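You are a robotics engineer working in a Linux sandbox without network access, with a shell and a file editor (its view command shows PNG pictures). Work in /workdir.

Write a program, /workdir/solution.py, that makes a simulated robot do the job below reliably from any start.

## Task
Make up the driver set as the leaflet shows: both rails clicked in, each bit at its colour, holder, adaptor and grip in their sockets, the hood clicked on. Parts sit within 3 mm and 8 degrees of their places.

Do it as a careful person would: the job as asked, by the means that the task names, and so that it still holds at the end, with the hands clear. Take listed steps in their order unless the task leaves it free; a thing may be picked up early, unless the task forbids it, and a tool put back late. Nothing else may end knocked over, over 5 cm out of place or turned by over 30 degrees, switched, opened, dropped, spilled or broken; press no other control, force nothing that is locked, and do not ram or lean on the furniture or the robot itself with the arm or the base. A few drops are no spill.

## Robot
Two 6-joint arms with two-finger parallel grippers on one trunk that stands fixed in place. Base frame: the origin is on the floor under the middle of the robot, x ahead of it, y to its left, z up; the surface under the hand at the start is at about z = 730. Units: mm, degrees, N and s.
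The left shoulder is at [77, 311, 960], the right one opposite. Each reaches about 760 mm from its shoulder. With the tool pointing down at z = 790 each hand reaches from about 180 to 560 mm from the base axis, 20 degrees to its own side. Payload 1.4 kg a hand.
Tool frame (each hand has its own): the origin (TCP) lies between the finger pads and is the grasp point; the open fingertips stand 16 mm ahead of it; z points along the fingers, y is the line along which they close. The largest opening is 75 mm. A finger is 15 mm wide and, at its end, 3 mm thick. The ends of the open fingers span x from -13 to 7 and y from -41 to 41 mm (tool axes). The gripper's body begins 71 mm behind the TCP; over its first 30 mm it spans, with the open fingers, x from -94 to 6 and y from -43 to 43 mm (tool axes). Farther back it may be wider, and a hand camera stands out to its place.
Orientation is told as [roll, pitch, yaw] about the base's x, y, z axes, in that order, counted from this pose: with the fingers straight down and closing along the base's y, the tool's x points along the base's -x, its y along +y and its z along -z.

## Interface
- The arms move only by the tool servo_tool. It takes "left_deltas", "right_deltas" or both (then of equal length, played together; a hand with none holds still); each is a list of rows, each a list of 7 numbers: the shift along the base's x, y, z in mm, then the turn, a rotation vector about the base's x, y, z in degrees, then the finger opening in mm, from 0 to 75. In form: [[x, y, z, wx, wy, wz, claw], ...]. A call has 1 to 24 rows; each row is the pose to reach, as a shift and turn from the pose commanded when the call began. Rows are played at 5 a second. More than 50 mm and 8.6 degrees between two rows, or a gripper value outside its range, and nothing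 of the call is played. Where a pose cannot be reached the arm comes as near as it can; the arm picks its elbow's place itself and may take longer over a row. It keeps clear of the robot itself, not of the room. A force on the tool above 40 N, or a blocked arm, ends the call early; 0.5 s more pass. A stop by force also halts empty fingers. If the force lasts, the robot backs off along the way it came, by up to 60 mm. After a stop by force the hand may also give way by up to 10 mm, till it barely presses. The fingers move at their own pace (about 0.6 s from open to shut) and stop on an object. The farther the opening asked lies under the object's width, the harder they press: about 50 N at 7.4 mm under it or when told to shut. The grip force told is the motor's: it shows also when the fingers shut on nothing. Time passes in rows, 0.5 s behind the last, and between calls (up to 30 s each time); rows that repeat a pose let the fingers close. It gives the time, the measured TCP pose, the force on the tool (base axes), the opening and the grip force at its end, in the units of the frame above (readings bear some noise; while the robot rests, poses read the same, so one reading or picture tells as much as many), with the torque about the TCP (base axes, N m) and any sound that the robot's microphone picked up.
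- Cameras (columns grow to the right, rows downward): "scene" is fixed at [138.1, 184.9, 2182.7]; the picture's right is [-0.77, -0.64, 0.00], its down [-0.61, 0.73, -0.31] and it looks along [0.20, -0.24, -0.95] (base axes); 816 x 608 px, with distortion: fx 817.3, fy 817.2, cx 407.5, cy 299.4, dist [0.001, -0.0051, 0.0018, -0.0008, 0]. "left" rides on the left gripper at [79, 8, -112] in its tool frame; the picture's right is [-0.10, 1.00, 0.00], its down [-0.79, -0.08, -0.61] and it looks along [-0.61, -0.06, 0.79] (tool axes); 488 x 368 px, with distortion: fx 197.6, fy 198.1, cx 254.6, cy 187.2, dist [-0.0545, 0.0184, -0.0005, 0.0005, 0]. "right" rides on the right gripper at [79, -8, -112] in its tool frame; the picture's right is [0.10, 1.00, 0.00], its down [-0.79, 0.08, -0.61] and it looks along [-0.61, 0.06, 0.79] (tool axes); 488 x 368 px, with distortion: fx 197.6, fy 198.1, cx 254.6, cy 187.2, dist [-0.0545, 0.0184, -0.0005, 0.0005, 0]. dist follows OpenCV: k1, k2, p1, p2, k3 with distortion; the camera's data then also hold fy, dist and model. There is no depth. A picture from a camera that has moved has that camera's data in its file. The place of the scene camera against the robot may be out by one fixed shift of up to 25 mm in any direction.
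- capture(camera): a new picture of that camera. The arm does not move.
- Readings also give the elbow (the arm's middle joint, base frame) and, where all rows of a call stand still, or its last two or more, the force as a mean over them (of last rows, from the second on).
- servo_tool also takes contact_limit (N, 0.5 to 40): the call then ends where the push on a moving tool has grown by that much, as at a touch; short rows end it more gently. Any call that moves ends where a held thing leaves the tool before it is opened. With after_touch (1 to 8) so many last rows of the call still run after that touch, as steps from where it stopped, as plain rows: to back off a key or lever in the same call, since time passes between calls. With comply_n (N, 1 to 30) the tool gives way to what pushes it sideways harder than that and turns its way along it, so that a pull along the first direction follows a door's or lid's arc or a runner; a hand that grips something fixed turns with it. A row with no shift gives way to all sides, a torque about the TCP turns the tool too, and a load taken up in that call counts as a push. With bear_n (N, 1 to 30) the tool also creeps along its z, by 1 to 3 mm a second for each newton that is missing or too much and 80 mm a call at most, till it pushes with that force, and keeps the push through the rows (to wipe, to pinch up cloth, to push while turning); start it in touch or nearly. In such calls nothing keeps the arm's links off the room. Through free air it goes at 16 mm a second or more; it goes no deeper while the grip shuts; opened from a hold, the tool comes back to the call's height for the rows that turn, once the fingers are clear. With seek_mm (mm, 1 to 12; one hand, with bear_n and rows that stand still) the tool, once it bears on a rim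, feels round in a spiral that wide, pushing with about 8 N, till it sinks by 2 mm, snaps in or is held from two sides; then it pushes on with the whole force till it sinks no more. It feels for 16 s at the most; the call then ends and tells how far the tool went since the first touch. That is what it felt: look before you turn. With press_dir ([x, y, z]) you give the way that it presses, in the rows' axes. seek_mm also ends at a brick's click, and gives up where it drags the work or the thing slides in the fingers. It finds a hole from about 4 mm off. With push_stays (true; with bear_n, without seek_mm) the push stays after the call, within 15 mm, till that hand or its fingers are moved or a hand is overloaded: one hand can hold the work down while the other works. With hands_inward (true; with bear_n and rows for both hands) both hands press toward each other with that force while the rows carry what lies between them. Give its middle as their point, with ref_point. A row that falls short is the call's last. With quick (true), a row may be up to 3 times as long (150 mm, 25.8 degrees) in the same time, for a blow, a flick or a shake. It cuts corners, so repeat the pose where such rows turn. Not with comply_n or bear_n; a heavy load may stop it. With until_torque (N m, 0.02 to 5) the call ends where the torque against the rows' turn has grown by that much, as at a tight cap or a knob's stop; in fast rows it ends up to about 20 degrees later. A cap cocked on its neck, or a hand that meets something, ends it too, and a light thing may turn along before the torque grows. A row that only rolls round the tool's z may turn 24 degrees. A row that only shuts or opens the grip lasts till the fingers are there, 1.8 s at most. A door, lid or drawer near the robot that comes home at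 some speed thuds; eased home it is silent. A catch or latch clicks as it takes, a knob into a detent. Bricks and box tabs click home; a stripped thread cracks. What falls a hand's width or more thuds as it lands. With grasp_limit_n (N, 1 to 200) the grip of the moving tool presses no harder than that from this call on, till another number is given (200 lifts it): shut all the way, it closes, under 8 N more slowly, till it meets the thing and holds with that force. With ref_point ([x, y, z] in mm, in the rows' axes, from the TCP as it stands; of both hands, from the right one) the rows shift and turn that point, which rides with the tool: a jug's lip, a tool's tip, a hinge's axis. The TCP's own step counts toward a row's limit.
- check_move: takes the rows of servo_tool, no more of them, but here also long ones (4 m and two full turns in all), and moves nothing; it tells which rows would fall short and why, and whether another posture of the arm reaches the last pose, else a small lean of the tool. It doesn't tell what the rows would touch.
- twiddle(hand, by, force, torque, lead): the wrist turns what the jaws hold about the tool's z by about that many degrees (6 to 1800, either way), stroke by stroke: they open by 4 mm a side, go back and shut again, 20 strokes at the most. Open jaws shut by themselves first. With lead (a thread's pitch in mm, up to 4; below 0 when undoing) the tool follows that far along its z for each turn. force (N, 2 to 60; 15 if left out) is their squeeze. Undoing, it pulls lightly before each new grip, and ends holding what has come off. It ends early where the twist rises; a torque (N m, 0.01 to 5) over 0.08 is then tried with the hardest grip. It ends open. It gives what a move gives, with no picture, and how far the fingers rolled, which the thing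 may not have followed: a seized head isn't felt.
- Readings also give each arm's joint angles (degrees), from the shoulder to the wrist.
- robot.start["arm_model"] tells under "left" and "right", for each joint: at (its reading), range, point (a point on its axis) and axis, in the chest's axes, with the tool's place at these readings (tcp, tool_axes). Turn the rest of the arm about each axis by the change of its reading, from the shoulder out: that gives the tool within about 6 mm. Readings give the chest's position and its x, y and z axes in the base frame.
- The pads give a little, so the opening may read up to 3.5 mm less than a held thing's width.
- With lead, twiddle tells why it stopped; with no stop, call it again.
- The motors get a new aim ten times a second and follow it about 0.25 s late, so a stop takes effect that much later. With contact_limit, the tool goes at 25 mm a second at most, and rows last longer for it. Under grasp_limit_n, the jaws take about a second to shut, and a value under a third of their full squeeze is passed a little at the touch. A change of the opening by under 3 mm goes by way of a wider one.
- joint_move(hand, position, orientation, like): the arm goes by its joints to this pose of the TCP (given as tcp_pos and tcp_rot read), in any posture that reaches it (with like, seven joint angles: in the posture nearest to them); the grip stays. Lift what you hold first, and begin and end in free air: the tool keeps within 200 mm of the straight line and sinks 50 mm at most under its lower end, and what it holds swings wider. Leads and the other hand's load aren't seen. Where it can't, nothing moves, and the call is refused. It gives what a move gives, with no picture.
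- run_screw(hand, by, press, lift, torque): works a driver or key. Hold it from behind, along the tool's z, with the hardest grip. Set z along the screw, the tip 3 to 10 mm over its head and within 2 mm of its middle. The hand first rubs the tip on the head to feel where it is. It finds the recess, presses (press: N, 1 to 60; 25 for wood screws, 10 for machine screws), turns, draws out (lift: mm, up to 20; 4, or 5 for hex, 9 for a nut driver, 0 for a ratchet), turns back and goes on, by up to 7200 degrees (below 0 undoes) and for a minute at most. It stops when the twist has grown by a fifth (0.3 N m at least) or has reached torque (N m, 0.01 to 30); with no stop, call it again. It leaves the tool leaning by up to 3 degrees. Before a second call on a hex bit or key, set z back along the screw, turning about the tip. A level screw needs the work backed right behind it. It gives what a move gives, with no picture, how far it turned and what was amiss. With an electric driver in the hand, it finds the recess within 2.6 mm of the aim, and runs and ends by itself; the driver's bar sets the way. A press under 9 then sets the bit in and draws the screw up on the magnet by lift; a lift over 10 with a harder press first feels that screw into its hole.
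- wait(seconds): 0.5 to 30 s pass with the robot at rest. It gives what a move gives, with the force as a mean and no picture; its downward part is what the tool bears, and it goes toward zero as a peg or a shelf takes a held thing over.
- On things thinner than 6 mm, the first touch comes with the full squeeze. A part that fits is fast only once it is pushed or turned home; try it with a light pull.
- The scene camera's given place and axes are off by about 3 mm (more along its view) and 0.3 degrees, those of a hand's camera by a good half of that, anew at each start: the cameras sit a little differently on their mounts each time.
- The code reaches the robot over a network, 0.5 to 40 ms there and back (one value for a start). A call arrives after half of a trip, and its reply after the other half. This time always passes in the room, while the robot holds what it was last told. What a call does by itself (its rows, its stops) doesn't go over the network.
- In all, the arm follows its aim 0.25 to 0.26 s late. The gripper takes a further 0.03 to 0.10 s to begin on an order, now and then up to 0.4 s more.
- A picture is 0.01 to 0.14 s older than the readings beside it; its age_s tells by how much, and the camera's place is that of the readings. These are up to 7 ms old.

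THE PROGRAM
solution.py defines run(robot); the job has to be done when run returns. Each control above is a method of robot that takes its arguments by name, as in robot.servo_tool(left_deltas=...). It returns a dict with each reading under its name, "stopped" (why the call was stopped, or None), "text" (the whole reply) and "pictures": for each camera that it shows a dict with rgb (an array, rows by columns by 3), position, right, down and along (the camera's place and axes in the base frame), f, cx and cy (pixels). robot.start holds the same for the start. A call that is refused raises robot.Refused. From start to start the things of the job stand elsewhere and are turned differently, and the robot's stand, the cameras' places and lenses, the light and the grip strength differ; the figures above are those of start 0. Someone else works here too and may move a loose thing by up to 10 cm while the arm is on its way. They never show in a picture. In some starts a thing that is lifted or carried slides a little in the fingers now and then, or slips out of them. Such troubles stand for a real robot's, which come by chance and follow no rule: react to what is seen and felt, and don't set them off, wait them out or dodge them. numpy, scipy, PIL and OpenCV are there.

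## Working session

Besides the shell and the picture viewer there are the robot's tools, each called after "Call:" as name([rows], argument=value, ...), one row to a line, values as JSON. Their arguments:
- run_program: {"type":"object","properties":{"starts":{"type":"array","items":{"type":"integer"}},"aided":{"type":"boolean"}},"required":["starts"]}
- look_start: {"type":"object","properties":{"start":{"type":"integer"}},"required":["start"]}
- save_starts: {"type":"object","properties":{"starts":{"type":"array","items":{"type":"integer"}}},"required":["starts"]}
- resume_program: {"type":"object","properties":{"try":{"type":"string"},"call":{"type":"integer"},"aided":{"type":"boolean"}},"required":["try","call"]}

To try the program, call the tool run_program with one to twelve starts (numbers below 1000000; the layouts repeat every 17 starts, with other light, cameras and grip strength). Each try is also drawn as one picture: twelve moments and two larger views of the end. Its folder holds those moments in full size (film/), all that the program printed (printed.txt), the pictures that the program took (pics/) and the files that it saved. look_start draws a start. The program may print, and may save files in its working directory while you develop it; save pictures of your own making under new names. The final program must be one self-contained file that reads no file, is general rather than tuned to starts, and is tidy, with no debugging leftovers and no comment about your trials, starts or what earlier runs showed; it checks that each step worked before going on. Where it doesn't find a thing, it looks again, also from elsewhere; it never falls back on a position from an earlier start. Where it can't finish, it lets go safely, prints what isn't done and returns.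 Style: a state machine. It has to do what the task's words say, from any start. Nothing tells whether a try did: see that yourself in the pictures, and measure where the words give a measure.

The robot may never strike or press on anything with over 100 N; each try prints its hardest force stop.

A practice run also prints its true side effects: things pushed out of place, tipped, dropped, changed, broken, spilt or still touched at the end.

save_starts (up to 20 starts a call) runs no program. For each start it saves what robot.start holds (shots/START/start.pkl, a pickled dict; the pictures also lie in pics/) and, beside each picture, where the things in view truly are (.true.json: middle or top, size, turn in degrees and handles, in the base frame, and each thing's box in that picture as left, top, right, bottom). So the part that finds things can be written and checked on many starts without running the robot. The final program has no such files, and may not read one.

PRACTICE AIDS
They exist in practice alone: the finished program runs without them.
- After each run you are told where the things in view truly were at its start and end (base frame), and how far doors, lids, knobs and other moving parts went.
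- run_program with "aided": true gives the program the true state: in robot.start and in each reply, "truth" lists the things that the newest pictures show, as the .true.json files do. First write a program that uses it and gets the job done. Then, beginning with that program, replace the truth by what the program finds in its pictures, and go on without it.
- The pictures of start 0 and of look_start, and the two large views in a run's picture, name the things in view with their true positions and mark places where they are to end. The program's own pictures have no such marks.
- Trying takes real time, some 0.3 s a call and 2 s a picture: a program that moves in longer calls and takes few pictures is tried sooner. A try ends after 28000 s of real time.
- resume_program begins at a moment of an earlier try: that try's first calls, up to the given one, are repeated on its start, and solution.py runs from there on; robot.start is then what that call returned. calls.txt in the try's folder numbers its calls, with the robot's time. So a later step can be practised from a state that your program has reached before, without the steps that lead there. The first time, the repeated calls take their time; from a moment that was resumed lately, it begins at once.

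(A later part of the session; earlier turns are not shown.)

Call:
run_program(starts=[1,3,4,6,8,13], aided=true)

```text
start 1: the program ran to its end; ended at 52 s after 61 calls; force stops 0; side effects: none; picture: runs/003_start1/film.png
truly, at the start (base frame, mm): red collar bit middle [510.0, 180.0, 765.0], turned -90.0 degrees; orange collar bit middle [450.0, 140.0, 765.0], turned -90.0 degrees; yellow collar bit middle [510.0, 100.0, 765.0], turned -90.0 degrees; green collar bit middle [450.0, 220.0, 765.0], turned -90.0 degrees; blue collar bit middle [450.0, 100.0, 765.0], turned -90.0 degrees; purple collar bit middle [510.0, 140.0, 765.0], turned -90.0 degrees; pink collar bit middle [450.0, 180.0, 765.0], turned -90.0 degrees; white collar bit middle [510.0, 220.0, 765.0], turned -90.0 degrees; silver bit holder middle [435.0, -315.0, 767.0], turned -90.0 degrees; gold socket adaptor middle [356.0, -278.0, 752.0], turned -84.0 degrees; stubby grip middle [412.0, -364.0, 765.0], turned 132.0 degrees; bit rail middle [645.0, -58.0, 747.0], turned 115.0 degrees; bit rail middle [594.0, -197.0, 747.0], turned 99.0 degrees; clear hood middle [530.0, -335.0, 770.0], turned -90.0 degrees; driver case middle [470.0, -80.0, 749.0], turned -90.0 degrees; driver set board middle [510.0, -80.0, 742.0], turned -90.0 degrees
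truly, at the end (base frame, mm): yellow collar bit middle [510.0, 100.0, 765.0], turned -90.0 degrees; blue collar bit middle [450.0, 100.0, 765.0], turned -90.0 degrees; purple collar bit middle [510.0, 140.0, 765.0], turned -90.0 degrees; white collar bit middle [510.0, 220.0, 765.0], turned -90.0 degrees; silver bit holder middle [435.0, -315.0, 767.0], turned -90.0 degrees; gold socket adaptor middle [356.0, -278.0, 752.0], turned -84.0 degrees; stubby grip middle [412.0, -364.0, 765.0], turned 132.0 degrees; bit rail middle [645.0, -58.0, 747.0], turned 115.0 degrees; bit rail middle [594.0, -197.0, 747.0], turned 99.0 degrees; clear hood middle [530.0, -335.0, 770.0], turned -90.0 degrees; driver case middle [470.0, -80.0, 749.0], turned -90.0 degrees; driver set board middle [510.0, -80.0, 742.0], turned -90.0 degrees; driver set leaflet middle [803.0, 4.0, 863.0], turned -93.0 degrees
d [ 498.7 -206.1  868.2] err [ 2.5  1.  11.8] [-0.1 -1.1 -0.4] F [-0.7, 1.1, 1.8] None [] 0.6
right t 24.1 cmd [ 498.7 -206.1  868.2] err [ 2.8  1.3 10.8] [ 0.  -1.2 -0.2] F [0.2, -0.4, 1.4] None [] 0.5
right t 24.8 cmd [ 500. -200.  880.] err [ 0.8 -1.4 -0.3] [ 0.3 -0.2  0.4] F [-3.9, -1.0, -1.4] None [] 1.41
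right t 25.5 cmd [ 500.9 -193.9  891.9] err [ -3.3  -1.  -11.2] [0.3 1.1 0.9] F [-2.0, -0.2, -2.2] None [] 0.48
right t 26.2 cmd [ 501.2 -190.8  897.8] err [ -2.7  -0.5 -13.4] [0.  1.5 0.6] F [-2.6, -1.0, -2.8] None [] 0.45
right t 27.0 cmd [ 501.4 -187.8  903.8] err [ -4.5  -0.8 -18.3] [-0.2  2.   0.8] F [0.5, -0.5, -3.0] None [] 0.53
right t 27.7 cmd [ 501.4 -186.5  906.2] err [ -3.1  -1.7 -17.5] [-0.2  2.   0.6] F [-0.4, -0.5, -3.0] None [] 0.6
right t 28.4 cmd [ 501.4 -185.3  908.6] err [ -3.4  -1.9 -16.4] [-0.2  1.9  0.6] F [1.4, -0.4, -2.9] None [] 0.53
right t 29.9 cmd [445. -80. 830.] err [-2.3  3.3  8.3] [ 0.7 -0.2  1.2] F [0.5, -1.0, 1.9] None [] 1.04
shot 1 ['right'] 1.45
right t 31.2 cmd [460. -30. 820.] err [-4.4 -4.7  4.8] [-0.5  0.2 -1.2] F [-5.9, -4.4, 0.6] None [] 1.06
shot 2 ['right'] 0.81
right t 32.6 cmd [ 460. -130.  815.] err [ 1.2 -2.3 -8.5] [-1.   0.7 -0.9] F [5.9, 1.6, -1.5] None [] 0.81
shot 3 ['right'] 0.71
right t 35.5 cmd [ 470. -140.  810.] err [ 1.2 -1.9 -5.6] [-0.1  0.7 -1.2] F [4.5, 2.5, -1.0] None [] 1.99
shot 4 ['right'] 1.85
right t 36.8 cmd [470. -80. 815.] err [0.5 2.9 6.5] [ 0.9 -0.5  1.2] F [-3.8, -3.2, 0.8] None [] 0.95
shot 5 ['right'] 0.76
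right t 39.9 cmd [ 440. -280.  840.] err [ 3.5 -1.4 -8.2] [-1.   0.4  0.5] F [5.5, 1.2, -1.1] None [] 1.71
shot 6 ['right'] 0.83
right t 41.2 cmd [ 440. -180.  900.] err [ -0.7   0.7 -11. ] [0.2 1.2 1.2] F [0.3, 0.0, -1.9] None [] 1.02
shot 7 ['right'] 1.2
right t 42.7 cmd [ 400. -350.  920.] err [ 2.6 -1.3 -5.6] [-0.7  0.5 -1.7] F [1.7, -1.3, -1.5] None [] 1.11
left t 45.0 cmd [440. 120. 860.] err [-7.6 -2.2  2.3] [-0.2  0.7 -0.7] F [-5.4, 2.8, 0.2] None [] 1.74
shot 8 ['left'] 1.09
left t 46.2 cmd [450.  60. 835.] err [-6.3  0.5  3. ] [ 0.1  1.  -1. ] F [-5.0, 4.1, 0.4] None [] 1.27
shot 9 ['left'] 1.2
left t 47.5 cmd [450. -20. 830.] err [-5.7  1.2  5.2] [-0.5  0.8  0.5] F [-5.7, 3.9, -0.1] None [] 1.62
shot 10 ['left'] 1.75
left t 49.4 cmd [440. 200. 835.] err [ 2.8  1.6 -6.4] [0.6 0.2 0.9] F [5.6, -1.7, -0.9] None [] 2.59
shot 11 ['left'] 1.16
left t 52.4 cmd [470.  20. 850.] err [-0.7 -1.4  6.2] [-1.2 -0.3  0.8] F [-6.2, 4.7, -0.4] None [] 3.69
shot 12 ['left'] 3.28

start 3: the program ran to its end; ended at 51 s after 61 calls; force stops 0; side effects: none; picture: runs/003_start3/film.png
truly, at the start (base frame, mm): red collar bit middle [510.0, 130.0, 765.0], turned -90.0 degrees; orange collar bit middle [450.0, 90.0, 765.0], turned -90.0 degrees; yellow collar bit middle [510.0, 50.0, 765.0], turned -90.0 degrees; green collar bit middle [450.0, 170.0, 765.0], turned -90.0 degrees; blue collar bit middle [450.0, 50.0, 765.0], turned -90.0 degrees; purple collar bit middle [510.0, 90.0, 765.0], turned -90.0 degrees; pink collar bit middle [450.0, 130.0, 765.0], turned -90.0 degrees; white collar bit middle [510.0, 170.0, 765.0], turned -90.0 degrees; silver bit holder middle [435.0, -365.0, 767.0], turned -90.0 degrees; gold socket adaptor middle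 [400.0, -343.0, 762.0], turned 88.0 degrees; stubby grip middle [394.0, -467.0, 765.0], turned 48.0 degrees; bit rail middle [573.0, -48.0, 747.0], turned -105.0 degrees; bit rail middle [627.0, -194.0, 747.0], turned -168.0 degrees; clear hood middle [578.0, -400.0, 770.0], turned 150.0 degrees; driver case middle [470.0, -130.0, 749.0], turned -90.0 degrees; driver set board middle [510.0, -130.0, 742.0], turned -90.0 degrees
truly, at the end (base frame, mm): red collar bit middle [510.0, 130.0, 765.0], turned -90.0 degrees; yellow collar bit middle [510.0, 50.0, 765.0], turned -90.0 degrees; green collar bit middle [450.0, 170.0, 765.0], turned -90.0 degrees; blue collar bit middle [450.0, 53.0, 765.0], turned -90.0 degrees; purple collar bit middle [510.0, 90.0, 765.0], turned -90.0 degrees; pink collar bit middle [450.0, 130.0, 765.0], turned -90.0 degrees; white collar bit middle [510.0, 170.0, 765.0], turned -90.0 degrees; silver bit holder middle [435.0, -365.0, 767.0], turned -90.0 degrees; gold socket adaptor middle [400.0, -343.0, 762.0], turned 88.0 degrees; stubby grip middle [394.0, -467.0, 765.0], turned 48.0 degrees; bit rail middle [573.0, -48.0, 747.0], turned -105.0 degrees; bit rail middle [627.0, -194.0, 747.0], turned -168.0 degrees; clear hood middle [578.0, -400.0, 770.0], turned 150.0 degrees; driver case middle [470.0, -130.0, 749.0], turned -90.0 degrees; driver set board middle [510.0, -130.0, 742.0], turned -90.0 degrees; driver set leaflet middle [810.0, -124.0, 863.0], turned -91.0 degrees
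98.7 -206.1  868.2] err [ 1.4  2.1 10.7] [-0.3 -1.2 -0.3] F [-0.4, 0.9, 2.4] None [] 0.6
right t 23.4 cmd [ 498.7 -206.1  868.2] err [ 1.8  2.2 10.7] [-0.2 -1.3 -0.2] F [0.2, 0.7, 3.1] None [] 0.49
right t 24.1 cmd [ 500. -200.  880.] err [ 0.1 -1.9 -0.7] [ 0.  -0.2  0.2] F [-1.9, -0.9, -0.1] None [] 0.57
right t 25.0 cmd [ 500.9 -193.9  891.9] err [-0.6 -0.6 -7.3] [0.3 0.7 0.6] F [-0.1, -1.6, -1.8] None [] 0.6
right t 25.7 cmd [ 501.2 -190.8  897.8] err [ -2.8  -1.8 -13.3] [-0.1  1.5  0.6] F [-2.2, -1.0, -2.5] None [] 1.33
right t 26.4 cmd [ 501.4 -187.8  903.8] err [ -3.1  -2.6 -17.7] [0.  1.9 0.7] F [-0.2, -0.5, -3.0] None [] 0.49
right t 27.1 cmd [ 501.4 -186.5  906.2] err [ -2.9  -2.2 -17.4] [-0.1  1.9  0.6] F [-0.1, -1.1, -2.8] None [] 0.45
right t 27.8 cmd [ 501.4 -185.3  908.6] err [ -2.5  -1.8 -17.2] [-0.2  1.9  0.6] F [0.5, -0.7, -3.2] None [] 0.45
right t 29.1 cmd [ 445. -130.  830.] err [0.1 2.6 8.1] [ 0.7 -0.1  1. ] F [0.3, -0.1, 1.9] None [] 1.0
shot 1 ['right'] 0.86
right t 30.5 cmd [460. -80. 820.] err [-3.6 -3.4  3.1] [-0.5  0.3 -1.1] F [-5.8, -2.8, 0.6] None [] 1.02
shot 2 ['right'] 1.85
right t 31.8 cmd [ 460. -180.  815.] err [ 2.7 -0.8 -7.8] [-0.4  0.1 -0.9] F [6.0, 1.5, -0.6] None [] 0.92
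shot 3 ['right'] 0.59
right t 34.7 cmd [ 470. -190.  810.] err [-2.4 -2.3 -8.7] [-0.2  1.4 -1.1] F [5.4, 1.0, -1.6] None [] 2.0
shot 4 ['right'] 0.83
right t 35.8 cmd [ 470. -130.  815.] err [2.2 2.5 6.2] [ 0.9 -0.7  1.2] F [-3.3, -3.0, -0.4] None [] 0.78
shot 5 ['right'] 1.22
right t 39.0 cmd [ 440. -330.  840.] err [ -3.8  -2.2 -11.9] [-0.6  1.2  0.7] F [1.9, -0.1, -3.0] None [] 2.08
shot 6 ['right'] 0.82
right t 40.3 cmd [ 440. -230.  900.] err [-3.1  0.6 -9. ] [0.4 1.2 1. ] F [0.7, -0.6, -2.8] None [] 0.83
shot 7 ['right'] 0.67
right t 41.6 cmd [ 400. -350.  920.] err [ 5.3 -3.  -6.3] [-0.7 -0.4 -1.8] F [3.4, -1.0, 0.5] None [] 1.02
left t 44.1 cmd [440.  70. 860.] err [-4.7  0.1  4.2] [-0.4  0.1 -0.8] F [-5.6, 3.7, -0.8] None [] 2.47
shot 8 ['left'] 0.82
left t 45.2 cmd [450.  10. 835.] err [-6.6  2.8  4.5] [ 0.2  0.9 -0.9] F [-4.8, 4.3, -0.1] None [] 0.98
shot 9 ['left'] 1.4
left t 46.6 cmd [450. -70. 830.] err [-3.1 -0.4  7.7] [-0.7  0.3  0.2] F [-5.6, 6.3, 0.1] None [] 1.37
shot 10 ['left'] 1.17
left t 48.5 cmd [440. 150. 835.] err [ 4.4  3.7 -8. ] [ 0.7 -0.1  0.7] F [5.5, -2.2, -1.0] None [] 2.5
shot 11 ['left'] 2.55
left t 51.4 cmd [470. -30. 850.] err [ 1.2 -1.9  8.1] [-1.6 -0.5  0.9] F [-6.6, 7.2, -0.1] None [] 3.53
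shot 12 ['left'] 1.85

start 4: the program ran to its end; ended at 53 s after 61 calls; force stops 0; side effects: none; picture: runs/003_start4/film.png
truly, at the start (base frame, mm): red collar bit middle [510.0, 180.0, 765.0], turned -90.0 degrees; orange collar bit middle [450.0, 140.0, 765.0], turned -90.0 degrees; yellow collar bit middle [510.0, 100.0, 765.0], turned -90.0 degrees; green collar bit middle [450.0, 220.0, 765.0], turned -90.0 degrees; blue collar bit middle [450.0, 100.0, 765.0], turned -90.0 degrees; purple collar bit middle [510.0, 140.0, 765.0], turned -90.0 degrees; pink collar bit middle [450.0, 180.0, 765.0], turned -90.0 degrees; white collar bit middle [510.0, 220.0, 765.0], turned -90.0 degrees; silver bit holder middle [435.0, -315.0, 767.0], turned -90.0 degrees; gold socket adaptor middle [405.0, -264.0, 762.0], turned -170.0 degrees; stubby grip middle [365.0, -507.0, 740.0], turned 1.0 degrees; bit rail middle [570.0, -20.0, 747.0], turned -90.0 degrees; bit rail middle [639.0, -223.0, 747.0], turned 40.0 degrees; clear hood middle [503.0, -445.0, 770.0], turned 83.0 degrees; driver case middle [470.0, -80.0, 749.0], turned -90.0 degrees; driver set board middle [510.0, -80.0, 742.0], turned -90.0 degrees
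truly, at the end (base frame, mm): orange collar bit middle [450.0, 140.0, 765.0], turned -90.0 degrees; yellow collar bit middle [510.0, 100.0, 765.0], turned -90.0 degrees; blue collar bit middle [450.0, 100.0, 765.0], turned -90.0 degrees; silver bit holder middle [435.0, -315.0, 767.0], turned -90.0 degrees; gold socket adaptor middle [405.0, -264.0, 762.0], turned -170.0 degrees; stubby grip middle [365.0, -507.0, 740.0], turned 1.0 degrees; bit rail middle [570.0, -20.0, 747.0], turned -90.0 degrees; bit rail middle [639.0, -223.0, 747.0], turned 40.0 degrees; clear hood middle [503.0, -445.0, 770.0], turned 83.0 degrees; driver case middle [470.0, -80.0, 749.0], turned -90.0 degrees; driver set board middle [510.0, -80.0, 742.0], turned -90.0 degrees; driver set leaflet middle [797.0, -92.0, 863.0], turned -90.0 degrees
23.5 cmd [ 498.7 -206.1  868.2] err [ 2.8  0.3 12. ] [-0.5 -1.2 -0.6] F [-0.9, 0.0, 2.3] None [] 0.58
right t 24.2 cmd [ 498.7 -206.1  868.2] err [ 2.9  0.6 11.2] [-0.4 -1.2 -0.3] F [-0.8, 0.6, 2.5] None [] 0.49
right t 24.9 cmd [ 500. -200.  880.] err [ 1.1 -2.8  0.1] [-0.1 -0.1  0.2] F [-0.6, -1.5, -0.4] None [] 1.23
right t 25.7 cmd [ 500.9 -193.9  891.9] err [ -2.2  -0.3 -11. ] [0.1 1.1 0.7] F [-2.1, -0.8, -3.0] None [] 0.49
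right t 26.4 cmd [ 501.2 -190.8  897.8] err [ -2.3  -1.5 -13.6] [0.  1.6 0.7] F [1.7, -0.2, -2.3] None [] 0.53
right t 27.2 cmd [ 501.4 -187.8  903.8] err [ -3.8  -2.3 -17.8] [0.2 2.2 0.4] F [0.4, -0.6, -4.1] None [] 0.57
right t 27.9 cmd [ 501.4 -186.5  906.2] err [ -3.9  -2.6 -17.5] [0.2 2.3 0.4] F [0.3, 0.3, -3.4] None [] 0.52
right t 28.6 cmd [ 501.4 -185.3  908.6] err [ -3.5  -1.2 -17.8] [-0.   2.3  0.5] F [0.3, -0.8, -3.1] None [] 0.55
right t 30.2 cmd [445. -80. 830.] err [0.1 2.2 8.6] [ 0.6 -0.3  1.3] F [-0.1, -0.6, 1.6] None [] 1.08
shot 1 ['right'] 1.43
right t 31.5 cmd [460. -30. 820.] err [-3.4 -4.7  6.2] [-0.3  0.1 -1.1] F [-5.6, -3.5, 1.1] None [] 0.86
shot 2 ['right'] 0.74
right t 32.9 cmd [ 460. -130.  815.] err [ -0.7  -3.3 -10.4] [-1.1  1.1 -0.8] F [5.2, 2.0, -2.0] None [] 0.98
shot 3 ['right'] 0.69
right t 35.9 cmd [ 470. -140.  810.] err [-0.4 -2.7 -8. ] [-0.4  0.8 -1.3] F [4.7, 1.7, -2.0] None [] 1.96
shot 4 ['right'] 1.83
right t 37.0 cmd [470. -80. 815.] err [0.6 1.9 6.2] [ 1.2 -0.5  1.4] F [-5.6, -3.5, 0.6] None [] 0.72
shot 5 ['right'] 0.68
right t 40.2 cmd [ 440. -280.  840.] err [ 2.8 -2.  -9. ] [-1.   0.3  0.5] F [5.7, 0.6, -0.7] None [] 1.85
shot 6 ['right'] 0.99
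right t 41.6 cmd [ 440. -180.  900.] err [-1.5  1.7 -9.5] [0.3 1.5 1.2] F [0.4, 0.5, -1.8] None [] 0.82
shot 7 ['right'] 1.1
right t 43.2 cmd [ 400. -350.  920.] err [ 6.5 -3.9 -5.5] [-0.7  0.1 -1.8] F [4.7, -1.4, 0.0] None [] 1.12
left t 45.5 cmd [440. 120. 860.] err [-6.5  2.9  0.7] [-0.2  0.9 -0.6] F [-4.2, 2.2, -0.5] None [] 2.13
shot 8 ['left'] 1.15
left t 46.7 cmd [450.  60. 835.] err [-9.2  3.   2.2] [ 0.2  1.1 -0.9] F [-5.9, 3.6, 0.4] None [] 1.18
shot 9 ['left'] 2.16
left t 48.0 cmd [450. -20. 830.] err [-6.1  3.5  2.9] [-0.2  0.6  0.5] F [-4.5, 2.8, 0.9] None [] 1.62
shot 10 ['left'] 1.37
left t 50.0 cmd [440. 200. 835.] err [ 1.5  0.7 -6.2] [ 0.6 -0.1  0.7] F [6.4, -1.5, -1.2] None [] 2.4
shot 11 ['left'] 1.19
left t 53.0 cmd [470.  20. 850.] err [-1.4  2.1  4.2] [-0.9 -0.   1. ] F [-5.2, 4.2, 0.1] None [] 3.77
shot 12 ['left'] 4.14

start 6: the program ran to its end; ended at 53 s after 61 calls; force stops 0; side effects: none; picture: runs/003_start6/film.png
truly, at the start (base frame, mm): red collar bit middle [510.0, 130.0, 765.0], turned -90.0 degrees; orange collar bit middle [450.0, 90.0, 765.0], turned -90.0 degrees; yellow collar bit middle [510.0, 50.0, 765.0], turned -90.0 degrees; green collar bit middle [450.0, 170.0, 765.0], turned -90.0 degrees; blue collar bit middle [450.0, 50.0, 765.0], turned -90.0 degrees; purple collar bit middle [510.0, 90.0, 765.0], turned -90.0 degrees; pink collar bit middle [450.0, 130.0, 765.0], turned -90.0 degrees; white collar bit middle [510.0, 170.0, 765.0], turned -90.0 degrees; silver bit holder middle [435.0, -365.0, 767.0], turned -90.0 degrees; gold socket adaptor middle [375.0, -226.0, 762.0], turned -145.0 degrees; stubby grip middle [476.0, -443.0, 765.0], turned 98.0 degrees; bit rail middle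 [599.0, 26.0, 747.0], turned 125.0 degrees; bit rail middle [596.0, -180.0, 747.0], turned 165.0 degrees; clear hood middle [530.0, -385.0, 770.0], turned -90.0 degrees; driver case middle [470.0, -130.0, 749.0], turned -90.0 degrees; driver set board middle [510.0, -130.0, 742.0], turned -90.0 degrees
truly, at the end (base frame, mm): orange collar bit middle [450.0, 90.0, 765.0], turned -90.0 degrees; yellow collar bit middle [510.0, 50.0, 765.0], turned -90.0 degrees; blue collar bit middle [449.0, 53.0, 765.0], turned -90.0 degrees; purple collar bit middle [510.0, 90.0, 765.0], turned -90.0 degrees; silver bit holder middle [435.0, -365.0, 767.0], turned -90.0 degrees; gold socket adaptor middle [375.0, -226.0, 762.0], turned -145.0 degrees; stubby grip middle [476.0, -443.0, 765.0], turned 98.0 degrees; bit rail middle [599.0, 26.0, 747.0], turned 125.0 degrees; bit rail middle [596.0, -180.0, 747.0], turned 165.0 degrees; clear hood middle [530.0, -385.0, 770.0], turned -90.0 degrees; driver case middle [470.0, -130.0, 749.0], turned -90.0 degrees; driver set board middle [510.0, -130.0, 742.0], turned -90.0 degrees; driver set leaflet middle [786.0, -153.0, 863.0], turned -93.0 degrees
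 -206.1  868.2] err [3.1 0.7 9.5] [-0.2 -1.  -0.7] F [-1.4, 1.0, 0.7] None [] 0.47
right t 24.4 cmd [ 498.7 -206.1  868.2] err [3.  0.7 9.3] [-0.1 -0.9 -0.6] F [-1.5, 0.6, 0.9] None [] 0.44
right t 25.1 cmd [ 500. -200.  880.] err [ 0.8 -1.9 -2. ] [0.2 0.1 0.1] F [-0.9, -1.2, -1.5] None [] 1.29
right t 25.9 cmd [ 500.9 -193.9  891.9] err [ -2.6   1.8 -11.7] [0.3 1.3 0.7] F [-1.4, -1.7, -2.6] None [] 0.54
right t 26.6 cmd [ 501.2 -190.8  897.8] err [ -3.8  -1.2 -16.4] [-0.1  2.1  0.7] F [0.0, -0.4, -3.2] None [] 0.57
right t 27.5 cmd [ 501.4 -187.8  903.8] err [ -3.9  -1.4 -16.3] [0.1 2.  0.4] F [-0.4, -1.2, -3.6] None [] 0.59
right t 28.2 cmd [ 501.4 -186.5  906.2] err [ -3.6  -1.1 -16.5] [-0.1  2.1  0.5] F [0.6, -1.3, -2.7] None [] 0.48
right t 29.0 cmd [ 501.4 -185.3  908.6] err [ -3.6  -2.1 -14.2] [-0.   1.7  0.4] F [2.6, -0.2, -1.4] None [] 0.57
right t 30.3 cmd [ 445. -130.  830.] err [ 0.  -0.1  9.9] [ 0.7 -0.3  1.2] F [-1.1, -0.5, 1.5] None [] 1.04
shot 1 ['right'] 1.46
right t 31.7 cmd [460. -80. 820.] err [-3.5 -4.5  5.1] [-0.3  0.3 -1.2] F [-5.6, -4.2, 0.3] None [] 0.88
shot 2 ['right'] 1.15
right t 33.1 cmd [ 460. -180.  815.] err [ 4.5  0.5 -6.5] [-0.5  0.4 -0.9] F [6.0, 2.3, -2.2] None [] 1.03
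shot 3 ['right'] 0.74
right t 36.1 cmd [ 470. -190.  810.] err [-3.8 -1.5 -9.5] [-0.1  1.6 -1.1] F [4.9, 1.5, -2.0] None [] 1.98
shot 4 ['right'] 2.03
right t 37.2 cmd [ 470. -130.  815.] err [1.1 1.5 7.6] [ 0.7 -0.6  1.4] F [-3.6, -2.1, 1.6] None [] 0.67
shot 5 ['right'] 0.62
right t 40.2 cmd [ 440. -330.  840.] err [ -0.8  -2.9 -10.5] [-0.8  0.8  0.7] F [3.5, -0.1, -1.7] None [] 2.07
shot 6 ['right'] 0.84
right t 41.6 cmd [ 440. -230.  900.] err [ -2.8   0.9 -11.2] [0.4 1.3 1.3] F [1.1, 0.0, -1.8] None [] 1.03
shot 7 ['right'] 1.32
right t 43.0 cmd [ 400. -350.  920.] err [ 1.8 -0.6 -6.6] [-0.7 -0.1 -1.7] F [3.8, -1.5, -0.5] None [] 1.47
left t 45.6 cmd [440.  70. 860.] err [-6.  -1.5  2.3] [-0.6  0.6 -0.8] F [-5.7, 3.4, 0.1] None [] 2.97
shot 8 ['left'] 1.34
left t 46.9 cmd [450.  10. 835.] err [-6.3 -2.4  2.9] [ 0.1  0.9 -0.9] F [-3.8, 2.6, 0.4] None [] 1.51
shot 9 ['left'] 2.47
left t 48.3 cmd [450. -70. 830.] err [-4.6 -2.6  5.9] [-0.8  0.6  0.5] F [-6.3, 6.9, -0.4] None [] 1.56
shot 10 ['left'] 1.64
left t 50.3 cmd [440. 150. 835.] err [  4.5   1.1 -11. ] [0.8 0.  0.9] F [5.3, -1.9, -1.8] None [] 2.72
shot 11 ['left'] 1.84
left t 53.2 cmd [470. -30. 850.] err [-1.6 -2.9  7.9] [-1.4 -0.3  0.8] F [-7.1, 6.9, -1.3] None [] 4.43
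shot 12 ['left'] 3.21

start 8: the program ran to its end; ended at 51 s after 61 calls; force stops 0; side effects: none; picture: runs/003_start8/film.png
truly, at the start (base frame, mm): red collar bit middle [510.0, 180.0, 765.0], turned -90.0 degrees; orange collar bit middle [450.0, 140.0, 765.0], turned -90.0 degrees; yellow collar bit middle [510.0, 100.0, 765.0], turned -90.0 degrees; green collar bit middle [450.0, 220.0, 765.0], turned -90.0 degrees; blue collar bit middle [450.0, 100.0, 765.0], turned -90.0 degrees; purple collar bit middle [510.0, 140.0, 765.0], turned -90.0 degrees; pink collar bit middle [450.0, 180.0, 765.0], turned -90.0 degrees; white collar bit middle [510.0, 220.0, 765.0], turned -90.0 degrees; silver bit holder middle [435.0, -315.0, 767.0], turned -90.0 degrees; gold socket adaptor middle [457.0, -231.0, 762.0], turned -36.0 degrees; stubby grip middle [379.0, -408.0, 765.0], turned 50.0 degrees; bit rail middle [673.0, -21.0, 738.0], turned -92.0 degrees; bit rail middle [605.0, -118.0, 747.0], turned -56.0 degrees; clear hood middle [530.0, -335.0, 770.0], turned -90.0 degrees; driver case middle [470.0, -80.0, 749.0], turned -90.0 degrees; driver set board middle [510.0, -80.0, 742.0], turned -90.0 degrees
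truly, at the end (base frame, mm): yellow collar bit middle [510.0, 100.0, 765.0], turned -90.0 degrees; blue collar bit middle [450.0, 100.0, 765.0], turned -90.0 degrees; silver bit holder middle [435.0, -315.0, 767.0], turned -90.0 degrees; gold socket adaptor middle [457.0, -231.0, 762.0], turned -36.0 degrees; stubby grip middle [379.0, -408.0, 765.0], turned 50.0 degrees; bit rail middle [673.0, -21.0, 738.0], turned -92.0 degrees; bit rail middle [605.0, -118.0, 747.0], turned -56.0 degrees; clear hood middle [530.0, -335.0, 770.0], turned -90.0 degrees; driver case middle [470.0, -80.0, 749.0], turned -90.0 degrees; driver set board middle [510.0, -80.0, 742.0], turned -90.0 degrees; driver set leaflet middle [810.0, -124.0, 863.0], turned -91.0 degrees
206.1  868.2] err [ 2.8  0.8 12. ] [-0.2 -1.5 -0.8] F [0.7, 0.6, 2.5] None [] 0.59
right t 23.4 cmd [ 498.7 -206.1  868.2] err [ 2.9  1.  11.7] [-0.2 -1.5 -0.7] F [-0.8, 0.5, 1.6] None [] 0.84
right t 24.1 cmd [ 500. -200.  880.] err [ 0.8 -2.8  0.4] [ 0.2 -0.3 -0.2] F [-3.8, -2.0, -0.5] None [] 2.26
right t 24.9 cmd [ 500.9 -193.9  891.9] err [ -3.5  -1.1 -11.1] [0.1 1.1 0.8] F [-2.2, -1.3, -2.5] None [] 0.96
right t 25.6 cmd [ 501.2 -190.8  897.8] err [ -2.9  -2.  -12.7] [0.1 1.5 0.4] F [-1.0, -1.8, -3.5] None [] 1.05
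right t 26.3 cmd [ 501.4 -187.8  903.8] err [ -3.9  -3.1 -17.5] [0.1 2.1 0.5] F [1.4, 0.1, -1.8] None [] 0.91
right t 27.0 cmd [ 501.4 -186.5  906.2] err [ -3.3  -3.4 -17.2] [-0.   2.1  0.5] F [0.6, -0.6, -2.7] None [] 0.95
right t 27.7 cmd [ 501.4 -185.3  908.6] err [ -2.5  -2.9 -17.4] [-0.1  2.1  0.5] F [-0.5, -0.6, -2.6] None [] 1.18
right t 29.3 cmd [445. -80. 830.] err [-1.9  2.4  5.1] [ 0.8 -0.3  1.2] F [-2.0, -0.7, 1.4] None [] 1.87
shot 1 ['right'] 2.55
right t 30.6 cmd [460. -30. 820.] err [-3.2 -4.4  4.7] [-0.4 -0.1 -1.1] F [-4.8, -3.7, 1.0] None [] 1.47
shot 2 ['right'] 1.62
right t 31.9 cmd [ 460. -130.  815.] err [-0.5 -4.1 -9.2] [-0.8  0.5 -0.9] F [5.2, 2.7, -1.9] None [] 2.11
shot 3 ['right'] 2.02
right t 34.9 cmd [ 470. -140.  810.] err [ 1.1 -0.9 -3.2] [ 0.2  0.4 -1.2] F [3.4, 0.5, -0.2] None [] 3.91
shot 4 ['right'] 3.69
right t 36.0 cmd [470. -80. 815.] err [3.2 1.7 4.1] [ 1.  -0.4  1.2] F [-5.0, -3.6, 0.4] None [] 1.21
shot 5 ['right'] 0.96
right t 38.9 cmd [ 440. -280.  840.] err [ 2.8  0.  -5.4] [-0.9  0.3  0.7] F [4.7, -1.2, -0.7] None [] 2.91
shot 6 ['right'] 0.98
right t 40.2 cmd [ 440. -180.  900.] err [ -4.7   1.8 -12.6] [0.1 1.4 0.9] F [-0.1, -0.3, -2.8] None [] 1.42
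shot 7 ['right'] 1.61
right t 41.8 cmd [ 400. -350.  920.] err [ 2.  -1.7 -7.3] [-0.8  0.3 -1.9] F [3.8, -0.9, -1.1] None [] 1.54
left t 44.1 cmd [440. 120. 860.] err [-11.    3.1   3.1] [-0.4  0.9 -0.6] F [-5.2, 2.9, -0.8] None [] 2.28
shot 8 ['left'] 0.92
left t 45.2 cmd [450.  60. 835.] err [-8.9  3.2  1.5] [-0.   1.3 -0.6] F [-5.1, 2.8, -0.3] None [] 1.19
shot 9 ['left'] 0.86
left t 46.6 cmd [450. -20. 830.] err [-6.8  2.5  5.2] [-0.4  0.7  0.2] F [-5.5, 4.1, 0.2] None [] 1.37
shot 10 ['left'] 1.68
left t 48.5 cmd [440. 200. 835.] err [ 3.3 -1.5 -4.8] [ 0.4 -0.1  0.7] F [5.5, -2.1, -0.3] None [] 1.88
shot 11 ['left'] 0.81
left t 51.4 cmd [470.  20. 850.] err [-1.4  1.4  4.9] [-1.   0.1  0.9] F [-6.5, 6.1, -0.6] None [] 3.01
shot 12 ['left'] 1.52

start 13: the program ran to its end; ended at 53 s after 61 calls; force stops 0; side effects: none; picture: runs/003_start13/film.png
truly, at the start (base frame, mm): red collar bit middle [510.0, 180.0, 765.0], turned -90.0 degrees; orange collar bit middle [450.0, 140.0, 765.0], turned -90.0 degrees; yellow collar bit middle [510.0, 100.0, 765.0], turned -90.0 degrees; green collar bit middle [450.0, 220.0, 765.0], turned -90.0 degrees; blue collar bit middle [450.0, 100.0, 765.0], turned -90.0 degrees; purple collar bit middle [510.0, 140.0, 765.0], turned -90.0 degrees; pink collar bit middle [450.0, 180.0, 765.0], turned -90.0 degrees; white collar bit middle [510.0, 220.0, 765.0], turned -90.0 degrees; silver bit holder middle [435.0, -315.0, 767.0], turned -90.0 degrees; gold socket adaptor middle [472.0, -270.0, 762.0], turned 19.0 degrees; stubby grip middle [348.0, -383.0, 755.0], turned 115.0 degrees; bit rail middle [578.0, 41.0, 747.0], turned -84.0 degrees; bit rail middle [589.0, -127.0, 747.0], turned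 -54.0 degrees; clear hood middle [542.0, -310.0, 770.0], turned 80.0 degrees; driver case middle [470.0, -80.0, 749.0], turned -90.0 degrees; driver set board middle [510.0, -80.0, 742.0], turned -90.0 degrees
truly, at the end (base frame, mm): yellow collar bit middle [510.0, 100.0, 765.0], turned -90.0 degrees; blue collar bit middle [450.0, 100.0, 765.0], turned -90.0 degrees; purple collar bit middle [510.0, 140.0, 765.0], turned -90.0 degrees; silver bit holder middle [435.0, -315.0, 767.0], turned -90.0 degrees; gold socket adaptor middle [472.0, -270.0, 762.0], turned 19.0 degrees; stubby grip middle [348.0, -383.0, 755.0], turned 115.0 degrees; bit rail middle [578.0, 41.0, 747.0], turned -84.0 degrees; bit rail middle [589.0, -127.0, 747.0], turned -54.0 degrees; clear hood middle [542.0, -310.0, 770.0], turned 80.0 degrees; driver case middle [470.0, -80.0, 749.0], turned -90.0 degrees; driver set board middle [510.0, -80.0, 742.0], turned -90.0 degrees; driver set leaflet middle [804.0, -129.0, 863.0], turned -86.0 degrees
-206.1  868.2] err [ 0.9  1.1 12.2] [-0.2 -1.3 -0.4] F [-0.6, 0.8, 2.2] None [] 0.84
right t 24.9 cmd [ 498.7 -206.1  868.2] err [ 0.9  1.6 11.2] [-0.2 -1.2 -0.2] F [-0.8, -0.6, 2.0] None [] 0.85
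right t 25.6 cmd [ 500. -200.  880.] err [-0.7 -2.4  0.4] [ 0.1 -0.2  0.3] F [-0.5, -0.8, -0.1] None [] 2.06
right t 26.4 cmd [ 500.9 -193.9  891.9] err [-3.6 -2.5 -9.6] [-0.   1.   0.5] F [-2.8, -1.3, -2.6] None [] 1.18
right t 27.2 cmd [ 501.2 -190.8  897.8] err [ -2.6  -2.  -11. ] [-0.   1.3  0.4] F [-0.7, -1.5, -2.4] None [] 0.87
right t 27.9 cmd [ 501.4 -187.8  903.8] err [ -1.3  -2.5 -11.7] [-0.1  1.5  0.4] F [-0.8, -0.7, -1.8] None [] 1.09
right t 28.6 cmd [ 501.4 -186.5  906.2] err [ -1.8  -3.6 -14.1] [0.1 1.8 0.2] F [1.4, -0.2, -2.9] None [] 0.91
right t 29.4 cmd [ 501.4 -185.3  908.6] err [ -2.4  -2.8 -16.2] [-0.3  2.   0.3] F [1.4, -0.4, -2.6] None [] 0.75
right t 30.9 cmd [445. -80. 830.] err [-0.1  1.   8.2] [ 0.6 -0.1  1. ] F [-1.2, -2.3, 1.0] None [] 1.84
shot 1 ['right'] 2.3
right t 32.3 cmd [460. -30. 820.] err [-1.5 -4.2  5.4] [-0.4 -0.1 -1.1] F [-4.0, -3.6, 0.8] None [] 2.33
shot 2 ['right'] 1.15
right t 33.6 cmd [ 460. -130.  815.] err [ 1.2 -2.6 -7.8] [-0.8  0.6 -0.9] F [4.8, 2.0, -1.5] None [] 2.13
shot 3 ['right'] 1.73
right t 36.6 cmd [ 470. -140.  810.] err [-1.1 -3.2 -7.2] [-0.2  1.1 -1.2] F [5.2, 2.3, -1.6] None [] 3.44
shot 4 ['right'] 2.6
right t 37.8 cmd [470. -80. 815.] err [0.1 4.6 5.8] [ 0.9 -0.5  1.1] F [-4.7, -4.3, 0.4] None [] 1.29
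shot 5 ['right'] 1.0
right t 40.7 cmd [ 440. -280.  840.] err [ 3.8 -2.1 -6.3] [-0.7  0.1  0.8] F [5.2, 0.6, -1.5] None [] 2.89
shot 6 ['right'] 1.02
right t 42.1 cmd [ 440. -180.  900.] err [ -4.6   1.8 -10.6] [-0.   1.3  0.7] F [0.1, 0.0, -1.3] None [] 1.41
shot 7 ['right'] 1.56
right t 43.6 cmd [ 400. -350.  920.] err [ 3.6 -1.3 -7.4] [-0.6  0.3 -1.5] F [4.3, -0.5, 0.0] None [] 1.53
left t 46.0 cmd [440. 120. 860.] err [-4.8  1.   1.9] [-0.   0.7 -0.9] F [-5.8, 2.8, -0.4] None [] 2.26
shot 8 ['left'] 0.95
left t 47.1 cmd [450.  60. 835.] err [-4.4  2.2  0.9] [ 0.2  1.  -1. ] F [-5.2, 3.7, -0.1] None [] 1.18
shot 9 ['left'] 1.73
left t 48.5 cmd [450. -20. 830.] err [-4.7  2.   4.9] [-0.6  0.8  0.4] F [-5.6, 4.3, -0.2] None [] 1.33
shot 10 ['left'] 0.88
left t 50.5 cmd [440. 200. 835.] err [ 4.   0.2 -7.3] [ 0.6 -0.1  0.9] F [5.8, -0.9, -0.8] None [] 1.96
shot 11 ['left'] 0.81
left t 53.4 cmd [470.  20. 850.] err [-0.7  0.5  5.5] [-1.  -0.1  0.9] F [-5.9, 4.6, 0.7] None [] 3.05
shot 12 ['left'] 2.32
```

```bash
cd /workdir; ls -la --time-style=full-iso runs/*/log.pkl runs/*/solution.py
```

```text
-rw-r--r-- 1 agent agent 10698976 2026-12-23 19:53:20.301119334 +0000 runs/002_start0/log.pkl
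-rw-r--r-- 1 agent agent     2513 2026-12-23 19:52:50.279374577 +0000 runs/002_start0/solution.py
-rw-r--r-- 1 agent agent  7990727 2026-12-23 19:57:28.281129793 +0000 runs/003_start1/log.pkl
-rw-r--r-- 1 agent agent     2932 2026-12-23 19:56:26.251439482 +0000 runs/003_start1/solution.py
-rw-r--r-- 1 agent agent  7990438 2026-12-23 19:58:06.245131394 +0000 runs/003_start13/log.pkl
-rw-r--r-- 1 agent agent     2932 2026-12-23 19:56:50.407983020 +0000 runs/003_start13/solution.py
-rw-r--r-- 1 agent agent  7990738 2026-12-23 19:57:25.281129666 +0000 runs/003_start3/log.pkl
-rw-r--r-- 1 agent agent     2932 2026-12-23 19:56:24.996309715 +0000 runs/003_start3/solution.py
-rw-r--r-- 1 agent agent  7990725 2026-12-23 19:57:30.441129884 +0000 runs/003_start4/log.pkl
-rw-r--r-- 1 agent agent     2932 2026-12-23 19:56:27.293480318 +0000 runs/003_start4/solution.py
-rw-r--r-- 1 agent agent  7990728 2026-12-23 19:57:35.257130087 +0000 runs/003_start6/log.pkl
-rw-r--r-- 1 agent agent     2932 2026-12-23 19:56:27.360374126 +0000 runs/003_start6/solution.py
-rw-r--r-- 1 agent agent  7990705 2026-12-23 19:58:03.969131298 +0000 runs/003_start8/log.pkl
-rw-r--r-- 1 agent agent     2932 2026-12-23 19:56:48.868715289 +0000 runs/003_start8/solution.py
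```

```bash
cd /workdir
python3 -c "
import pickle,numpy as np
np.set_printoptions(precision=2,suppress=True,linewidth=200)
for s in (1,13):
    D=pickle.load(open(f'runs/003_start{s}/fric.pkl','rb'))
    sg=np.array([1,-1,-1,1,1,1])
    q0=D[0][0]-0.5*sg
    for q,qm,j,F,M,t in D: print('%5.2f'%(q-q0)[0],(qm-q0)*sg,(q-qm)*sg,F if s==1 else '')
    print()
for s in (3,6):
  L=pickle.load(open(f'runs/003_start{s}/log.pkl','rb'))
  print([[(t['centre'],t['tilt']) for t in o['truth'] if t['name'].startswith('blue col')] for o in L])
"
```

```text
 0.50 [ 0.03  1.29 -0.24  0.55  0.35 -0.16] [ 0.47 -0.79  0.74 -0.05  0.15  0.66] [-6.1, -1.9, -0.8]
 1.00 [ 0.87  1.31 -0.    0.62  0.61  0.53] [ 0.13 -0.31  1.    0.38  0.39  0.47] [-3.8, -2.3, -2.1]
 1.50 [1.31 1.31 0.67 1.01 1.04 0.85] [0.19 0.19 0.83 0.49 0.46 0.65] [-3.9, -1.8, -2.5]
 2.00 [1.74 1.32 1.33 1.5  1.4  1.25] [0.26 0.68 0.67 0.5  0.6  0.75] [-2.6, -1.4, -2.1]
 2.50 [2.24 1.43 1.39 1.68 1.81 1.53] [0.26 1.07 1.11 0.82 0.69 0.97] [-1.0, -1.2, -2.7]
 3.00 [2.71 1.35 2.6  2.67 2.33 2.33] [0.29 1.65 0.4  0.33 0.67 0.67] [-0.6, 0.0, -3.9]
 3.10 [2.7  1.44 2.5  2.54 2.33 2.32] [0.4  1.66 0.6  0.56 0.77 0.78] [-0.6, -0.6, -2.2]
 3.20 [2.92 1.43 2.56 2.71 2.61 2.53] [0.28 1.77 0.64 0.49 0.59 0.67] [0.1, -0.5, -2.9]
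 3.30 [2.94 1.47 2.91 3.02 2.66 2.63] [0.36 1.83 0.39 0.28 0.64 0.67] [-1.0, -0.9, -3.2]
 3.40 [3.06 1.54 2.91 3.19 2.66 2.66] [0.34 1.86 0.49 0.21 0.74 0.74] [0.1, -0.1, -2.7]
 3.50 [3.2  1.79 3.04 3.28 2.83 2.78] [0.3  1.71 0.46 0.22 0.67 0.72] [4.1, 1.2, -1.8]
 3.50 [3.23 1.76 3.11 3.32 2.94 2.81] [0.27 1.74 0.39 0.18 0.56 0.69] [2.8, 0.1, -0.8]
 3.00 [3.05 1.77 3.07 3.29 2.81 2.74] [-0.05  1.23 -0.07 -0.29  0.19  0.26] [2.1, 0.0, 0.0]
 2.50 [2.75 1.71 3.08 3.12 2.68 2.64] [-0.25  0.79 -0.58 -0.62 -0.18 -0.14] [3.6, 2.0, 1.4]
 2.00 [2.36 1.75 2.4  2.48 2.68 2.65] [-0.36  0.25 -0.4  -0.48 -0.68 -0.65] [3.4, 1.3, 1.5]
 1.50 [1.7  1.8  1.65 1.84 2.11 2.22] [-0.2  -0.3  -0.15 -0.34 -0.61 -0.72] [1.6, 0.1, 0.3]
 1.00 [1.37 1.69 1.72 1.77 1.64 1.55] [-0.37 -0.69 -0.72 -0.77 -0.64 -0.55] [-0.4, -0.6, 2.4]
 0.50 [0.96 1.63 1.47 1.44 1.35 1.07] [-0.46 -1.13 -0.97 -0.94 -0.85 -0.57] [0.2, 0.4, 2.1]
 0.00 [0.32 1.46 0.23 0.51 0.88 0.67] [-0.32 -1.46 -0.23 -0.51 -0.88 -0.67] [-3.4, 0.1, 0.9]
-0.10 [0.28 1.15 0.38 0.65 0.86 0.63] [-0.38 -1.25 -0.48 -0.75 -0.96 -0.73] [-0.8, 0.1, 2.4]
-0.20 [0.17 1.09 0.38 0.49 0.68 0.43] [-0.37 -1.29 -0.58 -0.69 -0.88 -0.63] [-1.9, -0.8, 2.0]
-0.30 [0.14 0.76 0.42 0.49 0.5  0.5 ] [-0.44 -1.06 -0.72 -0.79 -0.8  -0.8 ] [-0.6, -0.1, 1.4]
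-0.40 [-0.1   0.84  0.21  0.26  0.42  0.28] [-0.3  -1.24 -0.61 -0.66 -0.82 -0.68] [-1.2, 0.3, 2.5]
-0.50 [-0.21  0.79  0.22  0.22  0.28  0.17] [-0.29 -1.29 -0.72 -0.72 -0.78 -0.67] [-0.9, 0.2, 3.3]
-1.00 [-0.8   0.08 -0.14 -0.17 -0.5  -0.56] [-0.2  -1.08 -0.86 -0.83 -0.5  -0.44] [-0.7, 1.1, 1.8]
-1.00 [-0.81  0.03 -0.32 -0.49 -0.64 -0.66] [-0.19 -1.03 -0.68 -0.51 -0.36 -0.34] [0.2, -0.4, 1.4]
 0.00 [-0.33  0.15 -0.36 -0.52 -0.51 -0.59] [ 0.33 -0.15  0.36  0.52  0.51  0.59] [-3.9, -1.0, -1.4]
 1.00 [ 0.7   0.3  -0.31 -0.01  0.04  0.1 ] [0.3  0.7  1.31 1.01 0.96 0.9 ] [-2.0, -0.2, -2.2]
 1.50 [1.34 0.18 0.72 0.83 0.86 0.97] [0.16 1.32 0.78 0.67 0.64 0.53] [-2.6, -1.0, -2.8]
 2.00 [1.88 0.42 0.6  0.96 1.37 1.3 ] [0.12 1.58 1.4  1.04 0.63 0.7 ] [0.5, -0.5, -3.0]
 2.20 [1.93 0.42 1.31 1.48 1.57 1.53] [0.27 1.78 0.89 0.72 0.63 0.67] [-0.4, -0.5, -3.0]
 2.40 [2.11 0.86 1.37 1.7  1.74 1.7 ] [0.29 1.54 1.03 0.7  0.66 0.7 ] [1.4, -0.4, -2.9]

 0.50 [-0.    1.26 -0.08  0.59  0.31  0.27] [ 0.5  -0.76  0.58 -0.09  0.19  0.23] 
 1.00 [0.59 1.29 0.03 0.63 0.45 0.64] [ 0.41 -0.29  0.97  0.37  0.55  0.36] 
 1.50 [1.25 1.27 0.84 1.03 0.96 1.16] [0.25 0.23 0.66 0.47 0.54 0.34] 
 2.00 [1.62 1.36 0.99 1.49 1.36 1.7 ] [0.38 0.64 1.01 0.51 0.64 0.3 ] 
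 2.50 [2.11 1.43 1.1  1.62 2.   2.06] [0.39 1.07 1.4  0.88 0.5  0.44] 
 3.00 [2.48 1.38 2.64 2.62 2.2  2.49] [0.52 1.62 0.36 0.38 0.8  0.51] 
 3.10 [2.5  1.38 2.63 2.82 2.3  2.51] [0.6  1.72 0.47 0.28 0.8  0.59] 
 3.20 [2.67 1.44 2.68 2.85 2.44 2.85] [0.53 1.76 0.52 0.35 0.76 0.35] 
 3.30 [2.9  1.6  2.56 2.79 2.59 2.98] [0.4  1.7  0.74 0.51 0.71 0.32] 
 3.40 [3.05 1.57 2.96 3.29 2.86 2.93] [0.35 1.83 0.44 0.11 0.54 0.47] 
 3.50 [3.07 1.69 3.29 3.35 2.97 3.13] [0.43 1.81 0.21 0.15 0.53 0.37] 
 3.50 [3.09 1.78 3.16 3.21 3.02 3.24] [0.41 1.72 0.34 0.29 0.48 0.26] 
 3.00 [3.01 1.77 3.15 3.19 2.99 3.16] [-0.01  1.23 -0.15 -0.19  0.01 -0.16] 
 2.50 [2.7  1.73 2.91 2.89 2.82 2.96] [-0.2   0.77 -0.41 -0.39 -0.32 -0.46] 
 2.00 [2.33 1.72 2.42 2.55 2.5  2.44] [-0.33  0.28 -0.42 -0.55 -0.5  -0.44] 
 1.50 [1.86 1.72 1.92 1.91 2.09 1.91] [-0.36 -0.22 -0.42 -0.41 -0.59 -0.41] 
 1.00 [1.35 1.65 1.53 1.54 1.67 1.62] [-0.35 -0.65 -0.53 -0.54 -0.67 -0.62] 
 0.50 [1.07 1.61 0.78 0.73 1.36 1.08] [-0.57 -1.11 -0.28 -0.23 -0.86 -0.58] 
 0.00 [0.41 1.57 0.04 0.23 0.62 0.75] [-0.41 -1.57 -0.04 -0.23 -0.62 -0.75] 
-0.10 [ 0.3   1.34  0.03 -0.02  0.37  0.37] [-0.4  -1.44 -0.13 -0.08 -0.47 -0.47] 
-0.20 [ 0.3   1.04 -0.   -0.05  0.36  0.36] [-0.5  -1.24 -0.2  -0.15 -0.56 -0.56] 
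-0.30 [ 0.25  1.   -0.2  -0.09  0.34  0.33] [-0.55 -1.3  -0.1  -0.21 -0.64 -0.63] 
-0.40 [-0.08  0.68 -0.16 -0.08  0.08 -0.08] [-0.32 -1.08 -0.24 -0.32 -0.48 -0.32] 
-0.50 [-0.09  0.68 -0.18 -0.1   0.08 -0.09] [-0.41 -1.18 -0.32 -0.4  -0.58 -0.41] 
-1.00 [-0.66  0.53 -0.79 -0.46 -0.26 -0.43] [-0.34 -1.53 -0.21 -0.54 -0.74 -0.57] 
-1.00 [-0.64  0.36 -0.74 -0.48 -0.42 -0.6 ] [-0.36 -1.36 -0.26 -0.52 -0.58 -0.4 ] 
 0.00 [-0.33  0.48 -0.7  -0.42 -0.31 -0.6 ] [ 0.33 -0.48  0.7   0.42  0.31  0.6 ] 
 1.00 [ 0.68  0.52 -0.29  0.24  0.5   0.26] [0.32 0.48 1.29 0.76 0.5  0.74] 
 1.50 [1.19 0.54 0.68 0.94 0.95 0.93] [0.31 0.96 0.82 0.56 0.55 0.57] 
 2.00 [1.58 0.58 1.79 1.82 1.43 1.38] [0.42 1.42 0.21 0.18 0.57 0.62] 
 2.20 [1.6  0.59 1.8  1.94 1.43 1.68] [0.6  1.61 0.4  0.26 0.77 0.52] 
 2.40 [2.01 0.6  1.85 2.03 1.91 1.89] [0.39 1.8  0.55 0.37 0.49 0.51] 

[[([450.0, 50.0, 765.0], 0)], [([450.0, 50.0, 765.0], 0)], [([450.0, 50.0, 765.0], 0)], [([450.0, 50.0, 765.0], 0)], [([450.0, 50.0, 765.0], 0)], [([450.0, 50.0, 765.0], 0)], [([450.0, 50.0, 765.0], 0)], [([450.0, 50.0, 765.0], 0)], [([450.0, 50.0, 765.0], 0)], [([450.0, 50.0, 765.0], 0)], [([450.0, 50.0, 765.0], 0)], [([450.0, 53.0, 765.0], 9)], [([450.0, 53.0, 765.0], 9)]]
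[[([450.0, 50.0, 765.0], 0)], [([450.0, 50.0, 765.0], 0)], [([450.0, 50.0, 765.0], 0)], [([450.0, 50.0, 765.0], 0)], [([450.0, 50.0, 765.0], 0)], [([450.0, 50.0, 765.0], 0)], [([450.0, 50.0, 765.0], 0)], [([450.0, 50.0, 765.0], 0)], [([450.0, 50.0, 765.0], 0)], [([450.0, 50.0, 765.0], 0)], [([450.0, 50.0, 765.0], 0)], [([449.0, 53.0, 765.0], 9)], [([449.0, 53.0, 765.0], 9)]]
```

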